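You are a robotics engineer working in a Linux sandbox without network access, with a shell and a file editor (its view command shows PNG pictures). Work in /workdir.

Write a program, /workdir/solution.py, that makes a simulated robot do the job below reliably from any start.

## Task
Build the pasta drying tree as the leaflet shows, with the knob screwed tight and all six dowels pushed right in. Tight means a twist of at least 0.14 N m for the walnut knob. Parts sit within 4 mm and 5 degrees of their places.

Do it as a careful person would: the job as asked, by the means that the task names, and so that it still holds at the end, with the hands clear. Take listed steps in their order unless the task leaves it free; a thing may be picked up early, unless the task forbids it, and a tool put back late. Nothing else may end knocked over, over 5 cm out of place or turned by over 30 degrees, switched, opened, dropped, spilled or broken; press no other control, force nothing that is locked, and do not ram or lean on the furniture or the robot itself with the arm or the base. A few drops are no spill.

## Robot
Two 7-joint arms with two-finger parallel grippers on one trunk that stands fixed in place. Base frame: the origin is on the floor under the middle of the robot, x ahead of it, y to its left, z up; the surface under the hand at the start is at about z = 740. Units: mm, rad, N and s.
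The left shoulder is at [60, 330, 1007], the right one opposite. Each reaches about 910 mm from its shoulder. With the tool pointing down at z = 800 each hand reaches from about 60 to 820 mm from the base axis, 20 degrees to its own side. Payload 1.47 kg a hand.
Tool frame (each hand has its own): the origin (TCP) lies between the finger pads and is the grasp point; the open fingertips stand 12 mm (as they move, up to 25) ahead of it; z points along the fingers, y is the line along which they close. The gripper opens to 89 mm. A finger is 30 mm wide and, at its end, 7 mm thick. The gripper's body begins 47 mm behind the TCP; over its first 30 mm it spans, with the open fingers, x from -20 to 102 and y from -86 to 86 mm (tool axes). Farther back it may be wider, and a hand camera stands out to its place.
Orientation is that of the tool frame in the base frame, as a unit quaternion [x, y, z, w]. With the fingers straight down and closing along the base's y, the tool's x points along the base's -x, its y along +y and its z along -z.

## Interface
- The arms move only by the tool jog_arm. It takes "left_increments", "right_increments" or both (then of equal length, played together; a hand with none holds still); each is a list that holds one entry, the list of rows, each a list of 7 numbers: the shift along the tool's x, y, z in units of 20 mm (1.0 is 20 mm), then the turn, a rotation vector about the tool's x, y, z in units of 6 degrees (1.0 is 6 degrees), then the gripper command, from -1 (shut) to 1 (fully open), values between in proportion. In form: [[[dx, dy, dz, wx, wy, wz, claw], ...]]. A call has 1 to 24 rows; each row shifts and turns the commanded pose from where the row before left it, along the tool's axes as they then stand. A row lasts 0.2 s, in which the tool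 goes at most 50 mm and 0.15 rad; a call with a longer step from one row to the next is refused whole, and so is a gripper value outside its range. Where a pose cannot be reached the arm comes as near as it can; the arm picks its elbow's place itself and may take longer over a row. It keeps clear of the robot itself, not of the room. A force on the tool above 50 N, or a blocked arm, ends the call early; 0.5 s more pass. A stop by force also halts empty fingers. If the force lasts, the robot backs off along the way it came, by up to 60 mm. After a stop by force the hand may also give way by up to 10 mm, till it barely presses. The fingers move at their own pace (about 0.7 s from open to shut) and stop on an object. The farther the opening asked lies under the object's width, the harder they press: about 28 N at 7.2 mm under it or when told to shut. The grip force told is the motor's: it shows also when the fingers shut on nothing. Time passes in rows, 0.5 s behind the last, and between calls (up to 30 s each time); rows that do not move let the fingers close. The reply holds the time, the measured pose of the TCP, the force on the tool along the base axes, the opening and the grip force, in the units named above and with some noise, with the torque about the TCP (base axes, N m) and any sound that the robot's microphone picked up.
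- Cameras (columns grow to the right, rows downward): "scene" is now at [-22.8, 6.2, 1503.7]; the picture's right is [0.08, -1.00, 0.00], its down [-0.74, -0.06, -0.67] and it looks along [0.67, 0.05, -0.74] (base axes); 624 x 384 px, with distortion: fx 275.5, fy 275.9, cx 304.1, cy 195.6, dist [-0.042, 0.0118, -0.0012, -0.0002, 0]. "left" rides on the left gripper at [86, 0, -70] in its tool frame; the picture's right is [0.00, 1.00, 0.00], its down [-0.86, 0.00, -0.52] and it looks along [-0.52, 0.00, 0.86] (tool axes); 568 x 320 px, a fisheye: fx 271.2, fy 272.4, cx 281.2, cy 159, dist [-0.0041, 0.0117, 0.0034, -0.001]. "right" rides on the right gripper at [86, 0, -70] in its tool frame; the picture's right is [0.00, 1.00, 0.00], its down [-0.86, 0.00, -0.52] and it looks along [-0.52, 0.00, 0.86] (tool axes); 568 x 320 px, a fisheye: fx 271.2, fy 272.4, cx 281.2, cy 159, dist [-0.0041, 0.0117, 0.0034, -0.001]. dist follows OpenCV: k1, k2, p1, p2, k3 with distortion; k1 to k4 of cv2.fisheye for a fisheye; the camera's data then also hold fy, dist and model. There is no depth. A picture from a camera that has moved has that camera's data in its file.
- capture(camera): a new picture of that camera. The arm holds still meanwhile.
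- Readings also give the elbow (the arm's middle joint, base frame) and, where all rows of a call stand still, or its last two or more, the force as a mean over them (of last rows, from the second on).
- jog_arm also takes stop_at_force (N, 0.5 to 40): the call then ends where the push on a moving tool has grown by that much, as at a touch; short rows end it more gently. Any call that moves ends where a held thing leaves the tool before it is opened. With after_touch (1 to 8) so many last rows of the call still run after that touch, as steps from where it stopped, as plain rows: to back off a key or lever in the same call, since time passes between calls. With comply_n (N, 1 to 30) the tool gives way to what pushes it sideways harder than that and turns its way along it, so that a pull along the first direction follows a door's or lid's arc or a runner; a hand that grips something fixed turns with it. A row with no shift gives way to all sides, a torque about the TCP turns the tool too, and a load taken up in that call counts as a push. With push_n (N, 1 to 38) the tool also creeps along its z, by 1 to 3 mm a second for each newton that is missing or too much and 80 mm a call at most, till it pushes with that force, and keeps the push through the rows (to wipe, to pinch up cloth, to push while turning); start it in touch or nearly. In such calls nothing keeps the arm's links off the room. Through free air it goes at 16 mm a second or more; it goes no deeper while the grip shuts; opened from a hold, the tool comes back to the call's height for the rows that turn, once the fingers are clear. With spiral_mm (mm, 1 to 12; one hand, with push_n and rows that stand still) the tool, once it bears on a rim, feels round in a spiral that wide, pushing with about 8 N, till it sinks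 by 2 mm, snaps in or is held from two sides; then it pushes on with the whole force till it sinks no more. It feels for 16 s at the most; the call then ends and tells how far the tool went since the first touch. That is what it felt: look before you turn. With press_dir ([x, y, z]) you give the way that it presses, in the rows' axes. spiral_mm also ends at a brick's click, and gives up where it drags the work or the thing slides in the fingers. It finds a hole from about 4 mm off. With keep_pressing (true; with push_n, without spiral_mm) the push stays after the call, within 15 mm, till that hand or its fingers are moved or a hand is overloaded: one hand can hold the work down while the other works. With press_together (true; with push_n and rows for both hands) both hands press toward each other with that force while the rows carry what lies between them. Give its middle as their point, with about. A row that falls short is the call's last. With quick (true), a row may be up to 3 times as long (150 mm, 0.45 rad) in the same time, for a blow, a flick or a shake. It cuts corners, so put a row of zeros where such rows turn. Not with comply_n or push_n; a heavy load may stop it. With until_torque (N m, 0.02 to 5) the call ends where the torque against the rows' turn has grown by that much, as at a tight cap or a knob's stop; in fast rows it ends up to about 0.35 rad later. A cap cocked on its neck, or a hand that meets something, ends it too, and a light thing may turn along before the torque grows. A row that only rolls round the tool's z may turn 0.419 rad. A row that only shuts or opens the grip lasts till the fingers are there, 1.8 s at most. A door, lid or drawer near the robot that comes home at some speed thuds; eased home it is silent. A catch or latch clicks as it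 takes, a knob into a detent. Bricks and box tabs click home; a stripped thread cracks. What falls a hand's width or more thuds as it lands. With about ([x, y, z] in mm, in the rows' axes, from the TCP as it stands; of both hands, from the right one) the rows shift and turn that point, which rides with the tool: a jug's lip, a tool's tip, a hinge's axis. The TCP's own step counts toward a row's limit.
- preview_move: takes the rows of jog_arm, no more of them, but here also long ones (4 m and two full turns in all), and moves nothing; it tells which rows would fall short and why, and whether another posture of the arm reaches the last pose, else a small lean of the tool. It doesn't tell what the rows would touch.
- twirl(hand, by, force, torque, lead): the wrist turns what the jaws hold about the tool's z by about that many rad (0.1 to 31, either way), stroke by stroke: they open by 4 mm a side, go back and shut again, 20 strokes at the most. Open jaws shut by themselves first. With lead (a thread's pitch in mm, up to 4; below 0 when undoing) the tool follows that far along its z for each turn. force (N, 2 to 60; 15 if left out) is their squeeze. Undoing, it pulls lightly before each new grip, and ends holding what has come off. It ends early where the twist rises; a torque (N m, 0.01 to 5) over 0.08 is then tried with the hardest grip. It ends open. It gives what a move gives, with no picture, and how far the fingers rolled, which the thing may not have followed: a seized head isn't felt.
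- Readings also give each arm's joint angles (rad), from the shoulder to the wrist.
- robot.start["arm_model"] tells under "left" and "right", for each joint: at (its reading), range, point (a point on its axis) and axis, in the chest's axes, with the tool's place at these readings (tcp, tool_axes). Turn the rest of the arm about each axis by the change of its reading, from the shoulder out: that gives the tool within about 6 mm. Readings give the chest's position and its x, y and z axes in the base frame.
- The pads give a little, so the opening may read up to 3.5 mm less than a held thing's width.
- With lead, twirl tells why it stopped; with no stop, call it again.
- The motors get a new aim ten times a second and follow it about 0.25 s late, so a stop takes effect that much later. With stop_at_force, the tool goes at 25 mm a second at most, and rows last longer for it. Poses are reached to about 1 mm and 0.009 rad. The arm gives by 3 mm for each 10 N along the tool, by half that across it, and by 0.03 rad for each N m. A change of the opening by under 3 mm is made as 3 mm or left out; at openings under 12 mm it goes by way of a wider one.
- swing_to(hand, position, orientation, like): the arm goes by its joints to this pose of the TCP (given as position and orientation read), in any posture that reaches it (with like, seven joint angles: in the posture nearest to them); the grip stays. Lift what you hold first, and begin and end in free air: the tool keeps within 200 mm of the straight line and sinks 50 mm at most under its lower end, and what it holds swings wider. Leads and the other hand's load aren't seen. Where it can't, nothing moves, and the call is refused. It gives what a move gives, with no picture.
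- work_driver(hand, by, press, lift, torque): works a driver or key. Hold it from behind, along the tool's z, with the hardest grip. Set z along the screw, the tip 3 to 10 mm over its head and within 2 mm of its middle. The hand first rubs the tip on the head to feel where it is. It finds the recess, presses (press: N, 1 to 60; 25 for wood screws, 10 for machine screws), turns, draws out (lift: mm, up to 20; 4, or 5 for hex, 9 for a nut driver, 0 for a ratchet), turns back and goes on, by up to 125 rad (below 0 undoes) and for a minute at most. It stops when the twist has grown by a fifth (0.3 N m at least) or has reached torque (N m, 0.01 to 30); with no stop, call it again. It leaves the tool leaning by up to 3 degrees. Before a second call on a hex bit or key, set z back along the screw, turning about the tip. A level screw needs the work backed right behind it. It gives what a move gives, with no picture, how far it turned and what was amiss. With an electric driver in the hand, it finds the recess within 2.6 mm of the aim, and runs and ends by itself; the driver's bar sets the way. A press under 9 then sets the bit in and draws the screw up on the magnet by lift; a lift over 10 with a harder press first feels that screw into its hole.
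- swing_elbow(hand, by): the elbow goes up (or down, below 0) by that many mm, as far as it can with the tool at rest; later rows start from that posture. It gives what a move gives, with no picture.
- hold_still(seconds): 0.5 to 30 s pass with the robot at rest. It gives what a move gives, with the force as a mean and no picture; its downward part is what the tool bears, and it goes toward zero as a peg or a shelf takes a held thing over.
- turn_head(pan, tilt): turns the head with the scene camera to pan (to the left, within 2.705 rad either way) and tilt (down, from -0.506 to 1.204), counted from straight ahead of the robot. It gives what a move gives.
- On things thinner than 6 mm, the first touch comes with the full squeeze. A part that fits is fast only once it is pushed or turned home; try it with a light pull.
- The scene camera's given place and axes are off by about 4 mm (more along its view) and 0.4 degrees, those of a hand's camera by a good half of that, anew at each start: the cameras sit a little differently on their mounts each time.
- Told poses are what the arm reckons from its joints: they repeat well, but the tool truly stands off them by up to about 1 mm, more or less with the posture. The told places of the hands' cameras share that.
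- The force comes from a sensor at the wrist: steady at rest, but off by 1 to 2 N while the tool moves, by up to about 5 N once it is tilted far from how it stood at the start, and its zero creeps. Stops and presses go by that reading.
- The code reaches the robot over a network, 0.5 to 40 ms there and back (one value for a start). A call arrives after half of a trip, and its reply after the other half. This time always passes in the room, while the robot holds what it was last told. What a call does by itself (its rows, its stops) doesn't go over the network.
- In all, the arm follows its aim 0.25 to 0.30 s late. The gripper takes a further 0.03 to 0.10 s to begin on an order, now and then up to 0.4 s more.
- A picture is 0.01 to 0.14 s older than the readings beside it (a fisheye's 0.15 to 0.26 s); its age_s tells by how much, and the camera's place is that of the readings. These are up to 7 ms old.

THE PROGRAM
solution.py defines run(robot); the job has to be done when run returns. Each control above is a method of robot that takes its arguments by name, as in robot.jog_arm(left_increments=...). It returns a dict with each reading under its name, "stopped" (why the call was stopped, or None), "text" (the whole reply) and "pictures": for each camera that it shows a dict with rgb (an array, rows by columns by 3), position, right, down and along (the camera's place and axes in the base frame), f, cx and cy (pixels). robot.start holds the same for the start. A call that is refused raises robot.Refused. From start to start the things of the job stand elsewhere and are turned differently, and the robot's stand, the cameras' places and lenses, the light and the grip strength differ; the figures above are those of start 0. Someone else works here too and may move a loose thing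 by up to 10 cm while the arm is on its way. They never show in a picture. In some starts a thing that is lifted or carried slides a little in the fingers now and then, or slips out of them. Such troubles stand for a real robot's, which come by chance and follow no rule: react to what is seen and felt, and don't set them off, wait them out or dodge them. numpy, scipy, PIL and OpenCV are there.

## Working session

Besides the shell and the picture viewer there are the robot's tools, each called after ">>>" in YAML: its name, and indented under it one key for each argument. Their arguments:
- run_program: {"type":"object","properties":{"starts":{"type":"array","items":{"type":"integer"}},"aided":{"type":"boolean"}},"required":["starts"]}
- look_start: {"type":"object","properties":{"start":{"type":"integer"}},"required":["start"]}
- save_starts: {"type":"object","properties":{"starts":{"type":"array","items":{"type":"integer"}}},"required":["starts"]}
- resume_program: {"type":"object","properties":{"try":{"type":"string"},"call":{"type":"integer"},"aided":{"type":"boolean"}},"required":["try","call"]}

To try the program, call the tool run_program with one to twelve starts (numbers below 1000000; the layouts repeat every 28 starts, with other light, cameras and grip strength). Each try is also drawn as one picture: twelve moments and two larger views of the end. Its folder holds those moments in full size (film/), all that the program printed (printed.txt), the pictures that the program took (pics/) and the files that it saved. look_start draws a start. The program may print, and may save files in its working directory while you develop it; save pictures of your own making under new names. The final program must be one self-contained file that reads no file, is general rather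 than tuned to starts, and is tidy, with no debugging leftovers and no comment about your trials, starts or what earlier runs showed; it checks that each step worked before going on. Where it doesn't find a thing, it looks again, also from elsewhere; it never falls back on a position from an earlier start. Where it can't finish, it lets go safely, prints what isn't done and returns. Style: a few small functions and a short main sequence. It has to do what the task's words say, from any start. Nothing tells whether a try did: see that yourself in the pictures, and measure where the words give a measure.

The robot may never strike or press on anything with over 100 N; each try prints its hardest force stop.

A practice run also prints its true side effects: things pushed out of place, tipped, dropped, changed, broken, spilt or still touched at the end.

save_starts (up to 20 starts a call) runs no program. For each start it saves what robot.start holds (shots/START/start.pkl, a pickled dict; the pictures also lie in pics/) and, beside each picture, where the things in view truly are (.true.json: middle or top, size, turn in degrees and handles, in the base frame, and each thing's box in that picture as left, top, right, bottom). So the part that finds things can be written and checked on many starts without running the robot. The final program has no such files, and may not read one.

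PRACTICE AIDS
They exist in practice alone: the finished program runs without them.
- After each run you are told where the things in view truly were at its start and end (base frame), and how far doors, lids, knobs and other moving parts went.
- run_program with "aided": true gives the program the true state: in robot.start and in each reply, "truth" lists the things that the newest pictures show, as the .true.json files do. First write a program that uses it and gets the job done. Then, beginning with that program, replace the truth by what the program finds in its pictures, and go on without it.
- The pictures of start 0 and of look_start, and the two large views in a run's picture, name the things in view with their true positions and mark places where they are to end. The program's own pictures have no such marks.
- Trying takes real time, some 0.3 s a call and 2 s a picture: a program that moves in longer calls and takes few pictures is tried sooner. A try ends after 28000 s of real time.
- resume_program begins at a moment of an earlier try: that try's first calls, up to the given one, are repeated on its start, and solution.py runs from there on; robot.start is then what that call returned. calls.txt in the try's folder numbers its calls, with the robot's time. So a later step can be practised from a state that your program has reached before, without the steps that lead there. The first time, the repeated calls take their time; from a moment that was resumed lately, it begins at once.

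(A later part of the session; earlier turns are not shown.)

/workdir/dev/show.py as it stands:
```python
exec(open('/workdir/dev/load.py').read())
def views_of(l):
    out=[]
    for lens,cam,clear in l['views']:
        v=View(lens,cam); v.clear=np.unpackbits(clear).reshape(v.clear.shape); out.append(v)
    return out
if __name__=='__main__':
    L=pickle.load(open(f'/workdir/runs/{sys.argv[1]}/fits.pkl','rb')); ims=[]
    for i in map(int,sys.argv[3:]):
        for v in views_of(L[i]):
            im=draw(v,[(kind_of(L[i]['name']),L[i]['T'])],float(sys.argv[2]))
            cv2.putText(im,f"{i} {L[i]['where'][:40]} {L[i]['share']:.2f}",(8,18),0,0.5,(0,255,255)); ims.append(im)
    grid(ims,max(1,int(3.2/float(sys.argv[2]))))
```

>>> run_program:
  starts: [192,174,193,171,212,214,222,198,196,209,197,203]
  aided: true

```text
start 192: the program ran to its end; ended at 1353 s after 919 calls; force stops 0; side effects: none; picture: runs/031_start192/film.png
truly, at the start (base frame, mm): marble foot middle [592.0, 73.0, 772.0], turned 88.0 degrees; beech post middle [404.0, -187.0, 753.0], turned 101.0 degrees; six-sided hub middle [613.0, -372.0, 758.0], turned -153.0 degrees; birch dowel middle [454.0, 335.0, 757.0], turned 3.0 degrees; birch dowel middle [494.0, 337.0, 757.0], turned 3.0 degrees; birch dowel middle [534.0, 339.0, 757.0], turned 3.0 degrees; birch dowel middle [575.0, 342.0, 757.0], turned -177.0 degrees; birch dowel middle [614.0, 344.0, 757.0], turned 3.0 degrees; birch dowel middle [654.0, 346.0, 757.0], turned 3.0 degrees; walnut knob middle [574.0, -178.0, 758.0], turned -106.0 degrees; dowel rest middle [555.0, 340.0, 748.0], turned -87.0 degrees
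truly, at the end (base frame, mm): marble foot middle [557.0, -183.0, 772.0], turned 105.0 degrees; beech post middle [557.0, -183.0, 922.0], turned 43.0 degrees; six-sided hub middle [557.0, -182.0, 1052.0], turned -78.0 degrees; birch dowel middle [450.0, -148.0, 1062.0], turned 87.0 degrees; birch dowel middle [472.0, -258.0, 1062.0], turned 160.0 degrees; birch dowel middle [579.0, -294.0, 1062.0], turned -140.0 degrees; birch dowel middle [666.0, -216.0, 1062.0], turned 43.0 degrees; birch dowel middle [642.0, -107.0, 1062.0], turned -20.0 degrees; birch dowel middle [533.0, -72.0, 1063.0], turned 45.0 degrees; walnut knob middle [557.0, -183.0, 1088.0], turned -76.0 degrees
182 Setback: the dowel has slipped out of the fingers
919 The drying tree is built.

start 174: the program ran to its end; ended at 1252 s after 844 calls; force stops 0; side effects: none; picture: runs/031_start174/film.png
truly, at the start (base frame, mm): marble foot middle [607.0, -19.0, 772.0], turned 12.0 degrees; beech post middle [441.0, -352.0, 753.0], turned 89.0 degrees; six-sided hub middle [681.0, -182.0, 758.0], turned 93.0 degrees; birch dowel middle [438.0, 300.0, 757.0], turned -10.0 degrees; birch dowel middle [478.0, 293.0, 757.0], turned -10.0 degrees; birch dowel middle [517.0, 287.0, 757.0], turned -10.0 degrees; birch dowel middle [558.0, 279.0, 757.0], turned 170.0 degrees; birch dowel middle [596.0, 273.0, 757.0], turned -10.0 degrees; birch dowel middle [635.0, 266.0, 757.0], turned -10.0 degrees; walnut knob middle [710.0, -279.0, 758.0], turned -157.0 degrees; dowel rest middle [537.0, 283.0, 748.0], turned -100.0 degrees; small pasta board middle [880.0, 405.0, 748.0], turned -85.0 degrees
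truly, at the end (base frame, mm): marble foot middle [558.0, -176.0, 772.0], turned 105.0 degrees; beech post middle [558.0, -177.0, 922.0], turned 164.0 degrees; six-sided hub middle [558.0, -177.0, 1052.0], turned -137.0 degrees; birch dowel middle [475.0, -254.0, 1062.0], turned -77.0 degrees; birch dowel middle [450.0, -141.0, 1062.0], turned -137.0 degrees; birch dowel middle [583.0, -287.0, 1062.0], turned -140.0 degrees; birch dowel middle [532.0, -67.0, 1064.0], turned 155.0 degrees; birch dowel middle [666.0, -211.0, 1062.0], turned -79.0 degrees; birch dowel middle [641.0, -100.0, 1062.0], turned -19.0 degrees; walnut knob middle [558.0, -177.0, 1088.0], turned -74.0 degrees
844 The drying tree is built.

start 193: the program ran to its end; ended at 1242 s after 840 calls; force stops 0; side effects: none; picture: runs/031_start193/film.png
truly, at the start (base frame, mm): marble foot middle [597.0, -4.0, 772.0], turned 90.0 degrees; beech post middle [508.0, -266.0, 753.0], turned 89.0 degrees; six-sided hub middle [605.0, -356.0, 758.0], turned -143.0 degrees; birch dowel middle [500.0, 234.0, 757.0], turned 32.0 degrees; birch dowel middle [534.0, 255.0, 757.0], turned 32.0 degrees; birch dowel middle [568.0, 276.0, 757.0], turned 32.0 degrees; birch dowel middle [603.0, 298.0, 757.0], turned -148.0 degrees; birch dowel middle [636.0, 318.0, 757.0], turned 32.0 degrees; birch dowel middle [670.0, 339.0, 757.0], turned 32.0 degrees; walnut knob middle [776.0, -285.0, 758.0], turned -31.0 degrees; dowel rest middle [586.0, 287.0, 748.0], turned -58.0 degrees; pasta drying tree leaflet middle [935.0, -22.0, 873.0], turned -91.0 degrees
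truly, at the end (base frame, mm): marble foot middle [558.0, -184.0, 772.0], turned 165.0 degrees; beech post middle [558.0, -184.0, 922.0], turned 103.0 degrees; six-sided hub middle [558.0, -184.0, 1052.0], turned 42.0 degrees; birch dowel middle [451.0, -147.0, 1062.0], turned 103.0 degrees; birch dowel middle [473.0, -259.0, 1062.0], turned 162.0 degrees; birch dowel middle [581.0, -295.0, 1062.0], turned -140.0 degrees; birch dowel middle [665.0, -220.0, 1062.0], turned 44.0 degrees; birch dowel middle [644.0, -109.0, 1062.0], turned -21.0 degrees; birch dowel middle [534.0, -73.0, 1063.0], turned 43.0 degrees; walnut knob middle [558.0, -184.0, 1088.0], turned -20.0 degrees
840 The drying tree is built.

start 171: the program ran to its end; ended at 1242 s after 823 calls; force stops 0; side effects: none; picture: runs/031_start171/film.png
truly, at the start (base frame, mm): marble foot middle [626.0, -81.0, 772.0], turned 169.0 degrees; beech post middle [596.0, -410.0, 753.0], turned 73.0 degrees; six-sided hub middle [737.0, -304.0, 758.0], turned -71.0 degrees; birch dowel middle [544.0, 193.0, 757.0], turned -11.0 degrees; birch dowel middle [583.0, 185.0, 757.0], turned -11.0 degrees; birch dowel middle [622.0, 177.0, 757.0], turned -11.0 degrees; birch dowel middle [663.0, 169.0, 757.0], turned 169.0 degrees; birch dowel middle [701.0, 161.0, 757.0], turned -11.0 degrees; birch dowel middle [740.0, 153.0, 757.0], turned -11.0 degrees; walnut knob middle [695.0, -418.0, 758.0], turned -162.0 degrees; dowel rest middle [643.0, 173.0, 748.0], turned -101.0 degrees
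truly, at the end (base frame, mm): marble foot middle [572.0, -176.0, 772.0], turned -76.0 degrees; beech post middle [572.0, -176.0, 922.0], turned 43.0 degrees; six-sided hub middle [572.0, -176.0, 1052.0], turned 40.0 degrees; birch dowel middle [466.0, -138.0, 1062.0], turned 95.0 degrees; birch dowel middle [486.0, -250.0, 1062.0], turned 162.0 degrees; birch dowel middle [593.0, -288.0, 1062.0], turned -141.0 degrees; birch dowel middle [679.0, -214.0, 1062.0], turned 41.0 degrees; birch dowel middle [659.0, -103.0, 1062.0], turned -21.0 degrees; birch dowel middle [550.0, -66.0, 1064.0], turned 80.0 degrees; walnut knob middle [572.0, -176.0, 1088.0], turned -77.0 degrees
823 The drying tree is built.

start 212: the program ran to its end; ended at 1269 s after 873 calls; force stops 0; side effects: none; picture: runs/031_start212/film.png
truly, at the start (base frame, mm): marble foot middle [706.0, -69.0, 772.0], turned -128.0 degrees; beech post middle [533.0, -404.0, 753.0], turned 79.0 degrees; six-sided hub middle [740.0, -495.0, 758.0], turned -125.0 degrees; birch dowel middle [568.0, 175.0, 757.0], turned 1.0 degrees; birch dowel middle [608.0, 176.0, 757.0], turned 1.0 degrees; birch dowel middle [648.0, 176.0, 757.0], turned 1.0 degrees; birch dowel middle [690.0, 177.0, 757.0], turned -179.0 degrees; birch dowel middle [728.0, 177.0, 757.0], turned 1.0 degrees; birch dowel middle [768.0, 178.0, 757.0], turned 1.0 degrees; walnut knob middle [674.0, -312.0, 758.0], turned 106.0 degrees; dowel rest middle [669.0, 177.0, 748.0], turned -89.0 degrees
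truly, at the end (base frame, mm): marble foot middle [582.0, -182.0, 772.0], turned -75.0 degrees; beech post middle [582.0, -182.0, 922.0], turned 44.0 degrees; six-sided hub middle [582.0, -182.0, 1052.0], turned -18.0 degrees; birch dowel middle [474.0, -148.0, 1062.0], turned 102.0 degrees; birch dowel middle [497.0, -257.0, 1062.0], turned 160.0 degrees; birch dowel middle [604.0, -293.0, 1062.0], turned -139.0 degrees; birch dowel middle [690.0, -217.0, 1062.0], turned 44.0 degrees; birch dowel middle [667.0, -107.0, 1062.0], turned -19.0 degrees; birch dowel middle [557.0, -72.0, 1062.0], turned 95.0 degrees; walnut knob middle [582.0, -182.0, 1088.0], turned 165.0 degrees
30 Setback: the post is not where it was
873 The drying tree is built.

start 214: the program ran to its end; ended at 1364 s after 898 calls; force stops 0; side effects: none; picture: runs/031_start214/film.png
truly, at the start (base frame, mm): marble foot middle [639.0, 23.0, 772.0], turned -70.0 degrees; beech post middle [464.0, -226.0, 753.0], turned 101.0 degrees; six-sided hub middle [589.0, -276.0, 758.0], turned -160.0 degrees; birch dowel middle [541.0, 271.0, 757.0], turned 10.0 degrees; birch dowel middle [581.0, 279.0, 757.0], turned 10.0 degrees; birch dowel middle [620.0, 286.0, 757.0], turned 10.0 degrees; birch dowel middle [661.0, 293.0, 757.0], turned -170.0 degrees; birch dowel middle [699.0, 300.0, 757.0], turned 10.0 degrees; birch dowel middle [738.0, 307.0, 757.0], turned 10.0 degrees; walnut knob middle [676.0, -218.0, 758.0], turned 0.0 degrees; dowel rest middle [640.0, 289.0, 748.0], turned -80.0 degrees
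truly, at the end (base frame, mm): marble foot middle [551.0, -182.0, 772.0], turned -14.0 degrees; beech post middle [551.0, -182.0, 922.0], turned 104.0 degrees; six-sided hub middle [551.0, -182.0, 1052.0], turned -139.0 degrees; birch dowel middle [443.0, -145.0, 1062.0], turned 100.0 degrees; birch dowel middle [466.0, -257.0, 1062.0], turned 160.0 degrees; birch dowel middle [571.0, -293.0, 1062.0], turned -141.0 degrees; birch dowel middle [658.0, -217.0, 1062.0], turned 46.0 degrees; birch dowel middle [635.0, -106.0, 1062.0], turned -20.0 degrees; birch dowel middle [530.0, -70.0, 1062.0], turned 14.0 degrees; walnut knob middle [551.0, -182.0, 1088.0], turned 43.0 degrees
39 Setback: the post has slipped out of the fingers
736 Setback: the dowel has slipped out of the fingers
767 Setback: the dowel is not in its hole
898 The drying tree is built.

start 222: the program ran to its end; ended at 1228 s after 802 calls; force stops 0; side effects: none; picture: runs/031_start222/film.png
truly, at the start (base frame, mm): marble foot middle [675.0, 24.0, 772.0], turned -24.0 degrees; beech post middle [474.0, -307.0, 753.0], turned 95.0 degrees; six-sided hub middle [651.0, -200.0, 758.0], turned 152.0 degrees; birch dowel middle [562.0, 270.0, 757.0], turned 20.0 degrees; birch dowel middle [600.0, 284.0, 757.0], turned 20.0 degrees; birch dowel middle [637.0, 297.0, 757.0], turned 20.0 degrees; birch dowel middle [676.0, 311.0, 757.0], turned -160.0 degrees; birch dowel middle [713.0, 324.0, 757.0], turned 20.0 degrees; birch dowel middle [750.0, 338.0, 757.0], turned 20.0 degrees; walnut knob middle [701.0, -356.0, 758.0], turned 126.0 degrees
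truly, at the end (base frame, mm): marble foot middle [549.0, -172.0, 772.0], turned 44.0 degrees; beech post middle [549.0, -172.0, 922.0], turned 103.0 degrees; six-sided hub middle [549.0, -172.0, 1052.0], turned -79.0 degrees; birch dowel middle [441.0, -137.0, 1062.0], turned 104.0 degrees; birch dowel middle [463.0, -247.0, 1062.0], turned 161.0 degrees; birch dowel middle [571.0, -283.0, 1062.0], turned -140.0 degrees; birch dowel middle [656.0, -208.0, 1062.0], turned 40.0 degrees; birch dowel middle [633.0, -97.0, 1062.0], turned -17.0 degrees; birch dowel middle [525.0, -62.0, 1063.0], turned 45.0 degrees; walnut knob middle [549.0, -173.0, 1088.0], turned 164.0 degrees
802 The drying tree is built.

start 198: the program ran to its end; ended at 1169 s after 822 calls; force stops 0; side effects: none; picture: runs/031_start198/film.png
truly, at the start (base frame, mm): marble foot middle [627.0, -56.0, 772.0], turned -87.0 degrees; beech post middle [610.0, -445.0, 753.0], turned 108.0 degrees; six-sided hub middle [760.0, -340.0, 758.0], turned 20.0 degrees; birch dowel middle [499.0, 172.0, 757.0], turned 11.0 degrees; birch dowel middle [538.0, 180.0, 757.0], turned 11.0 degrees; birch dowel middle [577.0, 187.0, 757.0], turned 11.0 degrees; birch dowel middle [618.0, 195.0, 757.0], turned -169.0 degrees; birch dowel middle [656.0, 202.0, 757.0], turned 11.0 degrees; birch dowel middle [695.0, 209.0, 757.0], turned 11.0 degrees; walnut knob middle [748.0, -191.0, 758.0], turned 55.0 degrees; dowel rest middle [598.0, 191.0, 748.0], turned -79.0 degrees
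truly, at the end (base frame, mm): marble foot middle [548.0, -173.0, 772.0], turned -16.0 degrees; beech post middle [548.0, -173.0, 922.0], turned 43.0 degrees; six-sided hub middle [548.0, -173.0, 1052.0], turned 161.0 degrees; birch dowel middle [441.0, -135.0, 1062.0], turned 99.0 degrees; birch dowel middle [462.0, -246.0, 1062.0], turned 159.0 degrees; birch dowel middle [570.0, -284.0, 1062.0], turned -138.0 degrees; birch dowel middle [655.0, -210.0, 1062.0], turned 42.0 degrees; birch dowel middle [633.0, -97.0, 1062.0], turned -18.0 degrees; birch dowel middle [526.0, -62.0, 1064.0], turned 43.0 degrees; walnut knob middle [548.0, -173.0, 1088.0], turned 100.0 degrees
822 The drying tree is built.

start 196: the program ran to its end; ended at 1354 s after 945 calls; force stops 0; side effects: none; picture: runs/031_start196/film.png
truly, at the start (base frame, mm): marble foot middle [598.0, 57.0, 772.0], turned -100.0 degrees; beech post middle [647.0, -217.0, 753.0], turned 102.0 degrees; six-sided hub middle [780.0, -83.0, 758.0], turned 51.0 degrees; birch dowel middle [562.0, 335.0, 757.0], turned -5.0 degrees; birch dowel middle [602.0, 332.0, 757.0], turned -5.0 degrees; birch dowel middle [642.0, 328.0, 757.0], turned -5.0 degrees; birch dowel middle [683.0, 325.0, 757.0], turned 175.0 degrees; birch dowel middle [721.0, 321.0, 757.0], turned -5.0 degrees; birch dowel middle [761.0, 318.0, 757.0], turned -5.0 degrees; walnut knob middle [734.0, -250.0, 758.0], turned -46.0 degrees; dowel rest middle [662.0, 326.0, 748.0], turned -95.0 degrees
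truly, at the end (base frame, mm): marble foot middle [570.0, -179.0, 772.0], turned -16.0 degrees; beech post middle [570.0, -179.0, 922.0], turned 103.0 degrees; six-sided hub middle [570.0, -179.0, 1052.0], turned 161.0 degrees; birch dowel middle [463.0, -142.0, 1062.0], turned 99.0 degrees; birch dowel middle [485.0, -254.0, 1062.0], turned 164.0 degrees; birch dowel middle [591.0, -291.0, 1062.0], turned -140.0 degrees; birch dowel middle [677.0, -217.0, 1062.0], turned 42.0 degrees; birch dowel middle [656.0, -105.0, 1062.0], turned 103.0 degrees; birch dowel middle [547.0, -68.0, 1062.0], turned 29.0 degrees; walnut knob middle [570.0, -179.0, 1088.0], turned 45.0 degrees
778 Setback: the dowel has slipped out of the fingers
945 The drying tree is built.

start 209: the program ran to its end; ended at 1263 s after 885 calls; force stops 0; side effects: none; picture: runs/031_start209/film.png
truly, at the start (base frame, mm): marble foot middle [696.0, -80.0, 772.0], turned 127.0 degrees; beech post middle [529.0, -310.0, 753.0], turned 89.0 degrees; six-sided hub middle [675.0, -335.0, 758.0], turned -120.0 degrees; birch dowel middle [603.0, 267.0, 757.0], turned -34.0 degrees; birch dowel middle [636.0, 244.0, 757.0], turned -34.0 degrees; birch dowel middle [669.0, 222.0, 757.0], turned -34.0 degrees; birch dowel middle [703.0, 199.0, 757.0], turned 146.0 degrees; birch dowel middle [735.0, 177.0, 757.0], turned -34.0 degrees; birch dowel middle [768.0, 154.0, 757.0], turned -34.0 degrees; walnut knob middle [656.0, -451.0, 758.0], turned 4.0 degrees; dowel rest middle [686.0, 210.0, 748.0], turned -124.0 degrees
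truly, at the end (base frame, mm): marble foot middle [596.0, -183.0, 772.0], turned 164.0 degrees; beech post middle [596.0, -183.0, 922.0], turned 43.0 degrees; six-sided hub middle [596.0, -183.0, 1052.0], turned -19.0 degrees; birch dowel middle [489.0, -146.0, 1062.0], turned -139.0 degrees; birch dowel middle [511.0, -257.0, 1062.0], turned -77.0 degrees; birch dowel middle [620.0, -293.0, 1062.0], turned -18.0 degrees; birch dowel middle [703.0, -219.0, 1062.0], turned -80.0 degrees; birch dowel middle [682.0, -108.0, 1063.0], turned 99.0 degrees; birch dowel middle [574.0, -72.0, 1064.0], turned 157.0 degrees; walnut knob middle [596.0, -183.0, 1088.0], turned 99.0 degrees
885 The drying tree is built.

start 197: the program ran to its end; ended at 1274 s after 849 calls; force stops 0; side effects: none; picture: runs/031_start197/film.png
truly, at the start (base frame, mm): marble foot middle [739.0, -99.0, 772.0], turned -106.0 degrees; beech post middle [605.0, -378.0, 753.0], turned 99.0 degrees; six-sided hub middle [538.0, -117.0, 758.0], turned 71.0 degrees; birch dowel middle [569.0, 215.0, 757.0], turned 18.0 degrees; birch dowel middle [607.0, 227.0, 757.0], turned 18.0 degrees; birch dowel middle [645.0, 239.0, 757.0], turned 18.0 degrees; birch dowel middle [684.0, 252.0, 757.0], turned -162.0 degrees; birch dowel middle [721.0, 264.0, 757.0], turned 18.0 degrees; birch dowel middle [759.0, 276.0, 757.0], turned 18.0 degrees; walnut knob middle [687.0, -361.0, 758.0], turned -29.0 degrees; dowel rest middle [665.0, 245.0, 748.0], turned -72.0 degrees
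truly, at the end (base frame, mm): marble foot middle [552.0, -193.0, 772.0], turned -75.0 degrees; beech post middle [552.0, -193.0, 922.0], turned 44.0 degrees; six-sided hub middle [552.0, -193.0, 1052.0], turned 41.0 degrees; birch dowel middle [444.0, -157.0, 1062.0], turned 163.0 degrees; birch dowel middle [468.0, -269.0, 1062.0], turned 161.0 degrees; birch dowel middle [575.0, -304.0, 1062.0], turned -140.0 degrees; birch dowel middle [660.0, -228.0, 1062.0], turned 39.0 degrees; birch dowel middle [637.0, -118.0, 1063.0], turned -18.0 degrees; birch dowel middle [528.0, -83.0, 1064.0], turned 47.0 degrees; walnut knob middle [552.0, -193.0, 1088.0], turned 45.0 degrees
849 The drying tree is built.

start 203: the program ran to its end; ended at 2365 s after 1500 calls; force stops 0; side effects: none; picture: runs/031_start203/film.png
truly, at the start (base frame, mm): marble foot middle [688.0, 64.0, 772.0], turned 154.0 degrees; beech post middle [420.0, -115.0, 753.0], turned 89.0 degrees; six-sided hub middle [469.0, 153.0, 758.0], turned -175.0 degrees; birch dowel middle [568.0, 425.0, 757.0], turned -30.0 degrees; birch dowel middle [603.0, 405.0, 757.0], turned -30.0 degrees; birch dowel middle [637.0, 386.0, 757.0], turned -30.0 degrees; birch dowel middle [673.0, 365.0, 757.0], turned 150.0 degrees; birch dowel middle [707.0, 346.0, 757.0], turned -30.0 degrees; birch dowel middle [742.0, 326.0, 757.0], turned -30.0 degrees; walnut knob middle [622.0, -250.0, 758.0], turned 87.0 degrees; dowel rest middle [655.0, 375.0, 748.0], turned -120.0 degrees
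truly, at the end (base frame, mm): marble foot middle [546.0, -171.0, 772.0], turned -138.0 degrees; beech post middle [546.0, -171.0, 922.0], turned 101.0 degrees; six-sided hub middle [546.0, -171.0, 1052.0], turned -79.0 degrees; birch dowel middle [440.0, -133.0, 1062.0], turned -138.0 degrees; birch dowel middle [461.0, -245.0, 1062.0], turned -78.0 degrees; birch dowel middle [523.0, -60.0, 1062.0], turned -65.0 degrees; birch dowel middle [631.0, -95.0, 1062.0], turned -20.0 degrees; birch dowel middle [654.0, -207.0, 1062.0], turned 73.0 degrees; birch dowel middle [570.0, -281.0, 1062.0], turned -4.0 degrees; walnut knob middle [546.0, -171.0, 1088.0], turned 103.0 degrees
451 Setback: the dowel is not in its hole
540 Setback: the dowel does not find its hole
636 Setback: the dowel does not find its hole
646 Setback: the dowel has slipped out of the fingers
713 Setback: the dowel is not seen in the fingers
819 Setback: the dowel does not find its hole
978 Setback: the dowel is not where it was
1143 Setback: the dowel is not where it was
1328 Setback: the dowel is not where it was
1500 The drying tree is built.
```

```bash
cd /workdir; C=250 dev/lt 031_start203 405 545 | grep "truth left\|truth scene\|##\|STOP\|FIT.*see_dowel\|STEP" | grep -v "SEAT [0-9-]" | head -60
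```

```text
413    truth left foot [546, -172, 772] 45/0; post [546, -172, 922] -76/0; hub [545, -172, 1052] 101/0; dowel [653, -209, 1062] 42/84; dowel [631, -98, 1062] 102/84; dowel [509, 16, 1061] 127/66; knob [545, -172, 1088] -74/0
415    truth left foot [546, -172, 772] 45/0; post [546, -172, 922] -76/0; hub [545, -172, 1052] 101/0; dowel [652, -209, 1062] 42/84; dowel [631, -98, 1062] 102/84; dowel [516, -19, 1070] 150/81; knob [545, -172, 1088] -74/0
418    truth left foot [546, -172, 772] 45/0; post [546, -172, 922] -76/0; hub [545, -172, 1052] 101/0; dowel [653, -209, 1062] 42/84; dowel [631, -98, 1062] 102/84; dowel [517, -30, 1069] 157/82; knob [545, -172, 1088] -74/0
422 ## SEAT started 6.4
451    truth left foot [546, -172, 772] 45/0; post [546, -172, 922] -77/0; hub [546, -172, 1052] 100/0; dowel [653, -210, 1061] 42/84; dowel [632, -98, 1061] 103/84; dowel [518, -45, 1066] 159/82; knob [546, -172, 1088] -76/0
451    FIT 180 hub look_at_hub<see_dowel<push_home<fit_dowel share 0.99 mid [ 546.5 -172.2 1052.1] moved [-0.3 -0.4  0.2] [ 0.1 -0.1 -0.1]
451    FIT 181 dowel see_dowel<push_home<fit_dowel share 0.17 mid [ 521.1  -61.2 1062.7] moved [ 0.   0.2 -0.4] [-3.   0.2  0. ]
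451    FIT 182 dowel see_dowel<push_home<fit_dowel share 0.23 mid [ 524.3  -53.9 1062.2] moved [ 0.  0. -2.] [ 0.3  0.  -0. ]
451    FIT 183 dowel see_dowel<push_home<fit_dowel share 0.00 mid [ 522.5  -44.  1060.3] moved [ 0.  0. -0.] [ 0.2 -0.  -0. ]
451 ## SEAT seen 20.0 [0.3 2.  0. ] 0.23
451 ## Setback: the dowel is not in its hole
465    truth scene foot [546, -172, 772] 45/0; post [546, -172, 922] -77/0; hub [546, -172, 1052] 100/0; dowel [653, -210, 1061] 42/84; dowel [632, -98, 1061] 103/84; dowel [517, -45, 1066] 160/82; knob [546, -172, 1088] -76/0
465 ## SEAT sighting foot 0.93 [ 547.5 -172.5  740. ] 0.0
465 ## SEAT sighting dowel 1.0 [685.  372.5 740. ] 60.0
483    truth left foot [546, -172, 772] 45/0; post [546, -172, 922] -77/0; hub [546, -172, 1052] 100/0; dowel [653, -210, 1061] 42/84; dowel [632, -99, 1061] 103/84; dowel [517, -45, 1065] 161/83; knob [546, -172, 1088] -76/0
486    truth left foot [546, -172, 772] 45/0; post [546, -172, 922] -77/0; hub [546, -172, 1052] 100/0; dowel [653, -210, 1061] 42/84; dowel [632, -98, 1061] 103/84; dowel [517, -45, 1065] 162/83; knob [546, -172, 1088] -76/0
490    truth left foot [546, -172, 772] 45/0; post [546, -172, 922] -77/0; hub [546, -172, 1052] 100/0; dowel [653, -210, 1061] 42/84; dowel [632, -98, 1061] 103/84; dowel [517, -45, 1065] 162/83; knob [546, -172, 1088] -76/0
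508    truth left foot [546, -172, 772] 45/0; post [546, -172, 922] -77/0; hub [546, -172, 1052] 101/0; dowel [652, -210, 1061] 42/84; dowel [631, -98, 1061] 103/84; dowel [510, -47, 1065] 164/83; dowel [512, 14, 1074] 46/82; knob [545, -172, 1088] -
510    truth left foot [546, -172, 772] 45/0; post [546, -172, 922] -77/0; hub [545, -172, 1052] 101/0; dowel [652, -209, 1062] 42/84; dowel [631, -98, 1061] 103/84; dowel [509, -47, 1065] 165/83; dowel [516, -13, 1075] 44/84; knob [545, -172, 1088] 
513    truth left foot [546, -172, 772] 45/0; post [546, -172, 922] -77/0; hub [545, -172, 1052] 101/0; dowel [652, -209, 1062] 42/84; dowel [631, -98, 1061] 103/84; dowel [509, -47, 1063] 169/84; dowel [518, -29, 1069] 26/88; knob [545, -172, 1088] 
516 t886/3.6 jog_arm l go<start_dowel<fit_dowel {'stop_at_force': 4} [ 517.3  -11.  1086.5] F [ 0.8  0.5 -0.1] M [0.0, 0.04, -0.02] w 9.9 STOP stopped in row 2 (left hand): the force on the tool changed by as much as was asked; the commanded pose now
518 ## SEAT started -1.0
520    truth left foot [546, -172, 772] 45/0; post [546, -172, 922] -77/0; hub [546, -173, 1052] 101/1; dowel [653, -211, 1061] 44/84; dowel [632, -99, 1062] 103/84; dowel [510, -47, 1056] -169/88; dowel [516, -16, 1071] 9/90; knob [546, -173, 1088] 
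523    truth left foot [546, -172, 772] 45/0; post [546, -172, 922] -77/0; hub [546, -173, 1052] 101/0; dowel [653, -210, 1061] 44/84; dowel [632, -99, 1062] 104/84; dowel [510, -47, 1056] -169/89; dowel [520, -29, 1070] 37/86; knob [546, -173, 1088]
526 t915/3.1 jog_arm l go<start_dowel<fit_dowel {'stop_at_force': 4} [ 518.2  -17.8 1090.6] F [ 0.   1.  -0.2] M [-0.02, 0.05, 0.0] w 9.9 STOP stopped in row 2 (left hand): the force on the tool changed by as much as was asked; the commanded pose now
528 ## SEAT started -2.2
530    truth left foot [546, -172, 772] 45/0; post [546, -173, 922] -76/0; hub [547, -174, 1052] 101/1; dowel [654, -212, 1061] 45/84; dowel [632, -100, 1062] 103/84; dowel [510, -48, 1057] -170/88; dowel [517, -17, 1072] 25/88; knob [547, -174, 1088
533    truth left foot [546, -172, 772] 45/0; post [546, -173, 922] -76/0; hub [546, -174, 1052] 101/1; dowel [654, -211, 1061] 45/84; dowel [632, -100, 1062] 104/84; dowel [510, -48, 1057] -170/88; dowel [520, -31, 1071] 43/86; knob [547, -174, 1088
537 t944/3.4 jog_arm l go<start_dowel<fit_dowel {'stop_at_force': 4} [ 519.4  -22.8 1090.5] F [ 0.2  1.  -0.1] M [-0.04, 0.07, 0.0] w 9.9 STOP stopped in row 2 (left hand): the force on the tool changed by as much as was asked; the commanded pose now
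539 ## SEAT started -2.9
540 ## Setback: the dowel does not find its hole
```

```bash
cd /workdir; C=170 dev/lt 031_start203 421 440 | grep "SEAT" | head -20; python dev/show.py 031_start203 1.5 181 182; C=220 dev/lt 031_start212 18 50 | grep "truth\|##\|FIT" | head -30
```

```text
422 ## SEAT started 6.4
422 ## SEAT 0.0 0.0 [0. 0. 0.] [0. 0. 0.] 80.0
423 ## SEAT 1.3 4.2 [-1.3 -0.3  0. ] [-0.2  0.3  0. ] 80.0
424 ## SEAT 1.7 8.7 [-1.1 -0.3  0.5] [0.4 0.1 0. ] 80.0
425 ## SEAT 1.7 13.1 [-0.8 -0.1 -0.6] [-0.4 -0.2  0.1] 80.0
426 ## SEAT 2.2 17.8 [-0.8 -0.2  0. ] [0.4 0.4 0.1] 80.0
427 ## SEAT 5.3 17.2 [ 0.1 -0.   0.3] [-0.3  2.3  0. ] 80.0
428 ## SEAT 8.8 17.6 [-0.3 -0.  -0.2] [-0.7  3.3  0.1] 80.0
429 ## SEAT 12.3 17.7 [ 0.  -0.1  0.5] [-0.2  3.5  0.2] 80.0
430 ## SEAT 15.9 17.8 [-0.1 -0.1  0.5] [-0.9  3.   0.2] 80.0
431 ## SEAT 19.5 17.8 [-0.3 -0.1  0.4] [-0.9  3.4  0.2] 80.0
432 ## SEAT 23.3 17.7 [-0.4 -0.1  0.4] [-0.3  3.3  0.2] 80.0
432 ## SEAT 23.3 17.7 [-0.4 -0.1  0.4] [-0.3  3.3  0.2] 80.0
433 ## SEAT 23.7 3.9 [1.9 0.3 0.7] [-1.6  2.4  0.3] 80.0
434 ## SEAT 24.3 -0.5 [1.8 0.2 1.3] [-0.1  2.1  0.1] 80.0
22    truth right foot [706, -69, 772] -128/0; post [533, -404, 753] 79/90; hub [740, -495, 758] -125/0; knob [674, -312, 758] 106/0
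22    FIT 0 post find<pick_up<take<push_on share 0.98 mid [ 531.8 -406.8  753.7] moved [ 6.8 -4.3  0.7] [ 0.  -0.  -1.7]
30    truth right foot [706, -69, 772] -128/0; post [551, -458, 753] 79/90; hub [740, -495, 758] -125/0; knob [674, -312, 758] 106/0
30    FIT 1 post find<pick_up<take<push_on share 0.08 mid [ 533.8 -406.1  752.9] moved [ 2.   0.7 -0.1] [-0.   0.   4.2]
30    FIT 2 post find<pick_up<take<push_on share 0.06 mid [ 531.8 -403.3  752.9] moved [ 0.   3.5 -0.1] [-0.  -0.  -0.8]
30    FIT 3 post find<pick_up<take<push_on share 0.14 mid [ 562.8 -400.8  753.5] moved [5.3 4.2 0.5] [ 0.  -0.   3.5]
30    FIT 4 post find<pick_up<take<push_on share 0.31 mid [ 562.  -405.4  753.3] moved [ 4.5 -0.4  0.3] [-0.  -0.   3.5]
30    FIT 5 post find<pick_up<take<push_on share 0.31 mid [ 559.6 -416.7  753.4] moved [  2.1 -11.7   0.4] [ 0.  -0.   3.5]
30    FIT 6 post find<pick_up<take<push_on share 0.33 mid [ 555.7 -417.7  752.9] moved [ -1.8 -12.7  -0.1] [0.  0.  1.1]
30    FIT 7 post find<pick_up<take<push_on share 0.35 mid [ 553.9 -444.7  753.4] moved [-11.1  -9.7   0.4] [ 0.  -0.  -5.5]
30    FIT 8 post find<pick_up<take<push_on share 0.47 mid [ 553.6 -446.6  753.3] moved [-11.4 -11.6   0.3] [ 0.  -0.  -5.5]
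30    FIT 9 post find<pick_up<take<push_on share 0.27 mid [ 554.7 -440.5  753.4] moved [-10.3  -5.5   0.4] [ 0.  -0.  -5.6]
30    FIT 10 post find<pick_up<take<push_on share 0.52 mid [ 554.1 -443.6  753.4] moved [-10.9  -8.6   0.4] [ 0.  -0.  -5.6]
30    FIT 11 post find<pick_up<take<push_on share 0.08 mid [ 533.8 -406.1  752.9] moved [ 2.   0.7 -0.1] [-0.   0.   4.2]
30    FIT 12 post find<pick_up<take<push_on share 0.06 mid [ 531.8 -403.3  752.9] moved [ 0.   3.5 -0.1] [-0.  -0.  -0.8]
30    FIT 13 post find<pick_up<take<push_on share 0.07 mid [ 533.2 -408.3  753. ] moved [-8.6 -1.6 -0. ] [-0.   0.  -7.2]
30    FIT 14 post find<pick_up<take<push_on share 0.20 mid [ 541.9 -400.9  753. ] moved [0.2 5.9 0. ] [ 0.  -0.  -0.7]
30    FIT 15 post find<pick_up<take<push_on share 0.05 mid [ 534.2 -396.6  752.9] moved [-0.6  0.7 -0.1] [-0.   0.   3.6]
30    FIT 16 post find<pick_up<take<push_on share 0.06 mid [ 534.1 -391.9  752.9] moved [-0.7  5.4 -0.1] [-0.  -0.  -0.8]
30    FIT 17 post find<pick_up<take<push_on share 0.05 mid [ 534.1 -397.1  752.9] moved [10.5  3.8 -0.1] [-0.   0.   3.6]
30    FIT 18 post find<pick_up<take<push_on share 0.27 mid [ 533.3 -398.5  752.9] moved [ 9.6  2.4 -0.1] [-0.   0.   2.9]
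30    FIT 19 post find<pick_up<take<push_on share 0.10 mid [ 533.7 -407.1  752.9] moved [10.   5.6 -0.1] [-0.   0.   4.2]
30    FIT 20 post find<pick_up<take<push_on share 0.10 mid [ 529.5 -414.3  752.9] moved [ 5.9 -1.7 -0.1] [-0.   0.  -0.8]
30    FIT 21 post find<pick_up<take<push_on share 0.02 mid [ 533.9 -412.7  753. ] moved [-1.   3.6 -0. ] [-0.   0.   3.9]
30    FIT 22 post find<pick_up<take<push_on share 0.08 mid [ 529.5 -414.5  752.9] moved [-5.3  1.8 -0.1] [-0.   0.  -0.8]
30    FIT 23 post find<pick_up<take<push_on share 0.14 mid [ 562.8 -401.1  753.5] moved [7.  5.7 0.5] [ 0.  -0.  -0.8]
30    FIT 24 post find<pick_up<take<push_on share 0.34 mid [ 561.6 -386.5  753.1] moved [ 5.8 20.3  0.1] [ 0.  -0.  -0.8]
30    FIT 25 post find<pick_up<take<push_on share 0.08 mid [ 561.3 -388.6  753.1] moved [10.1  4.1  0.1] [ 0.  -0.   2.3]
30    FIT 26 post find<pick_up<take<push_on share 0.15 mid [ 555.1 -383.4  753. ] moved [3.9 9.2 0. ] [ 0.   0.  -1.6]
30    FIT 27 post find<pick_up<take<push_on share 0.08 mid [ 537.2 -377.7  752.9] moved [-2.   6.2 -0.1] [0.  0.  3.9]
```

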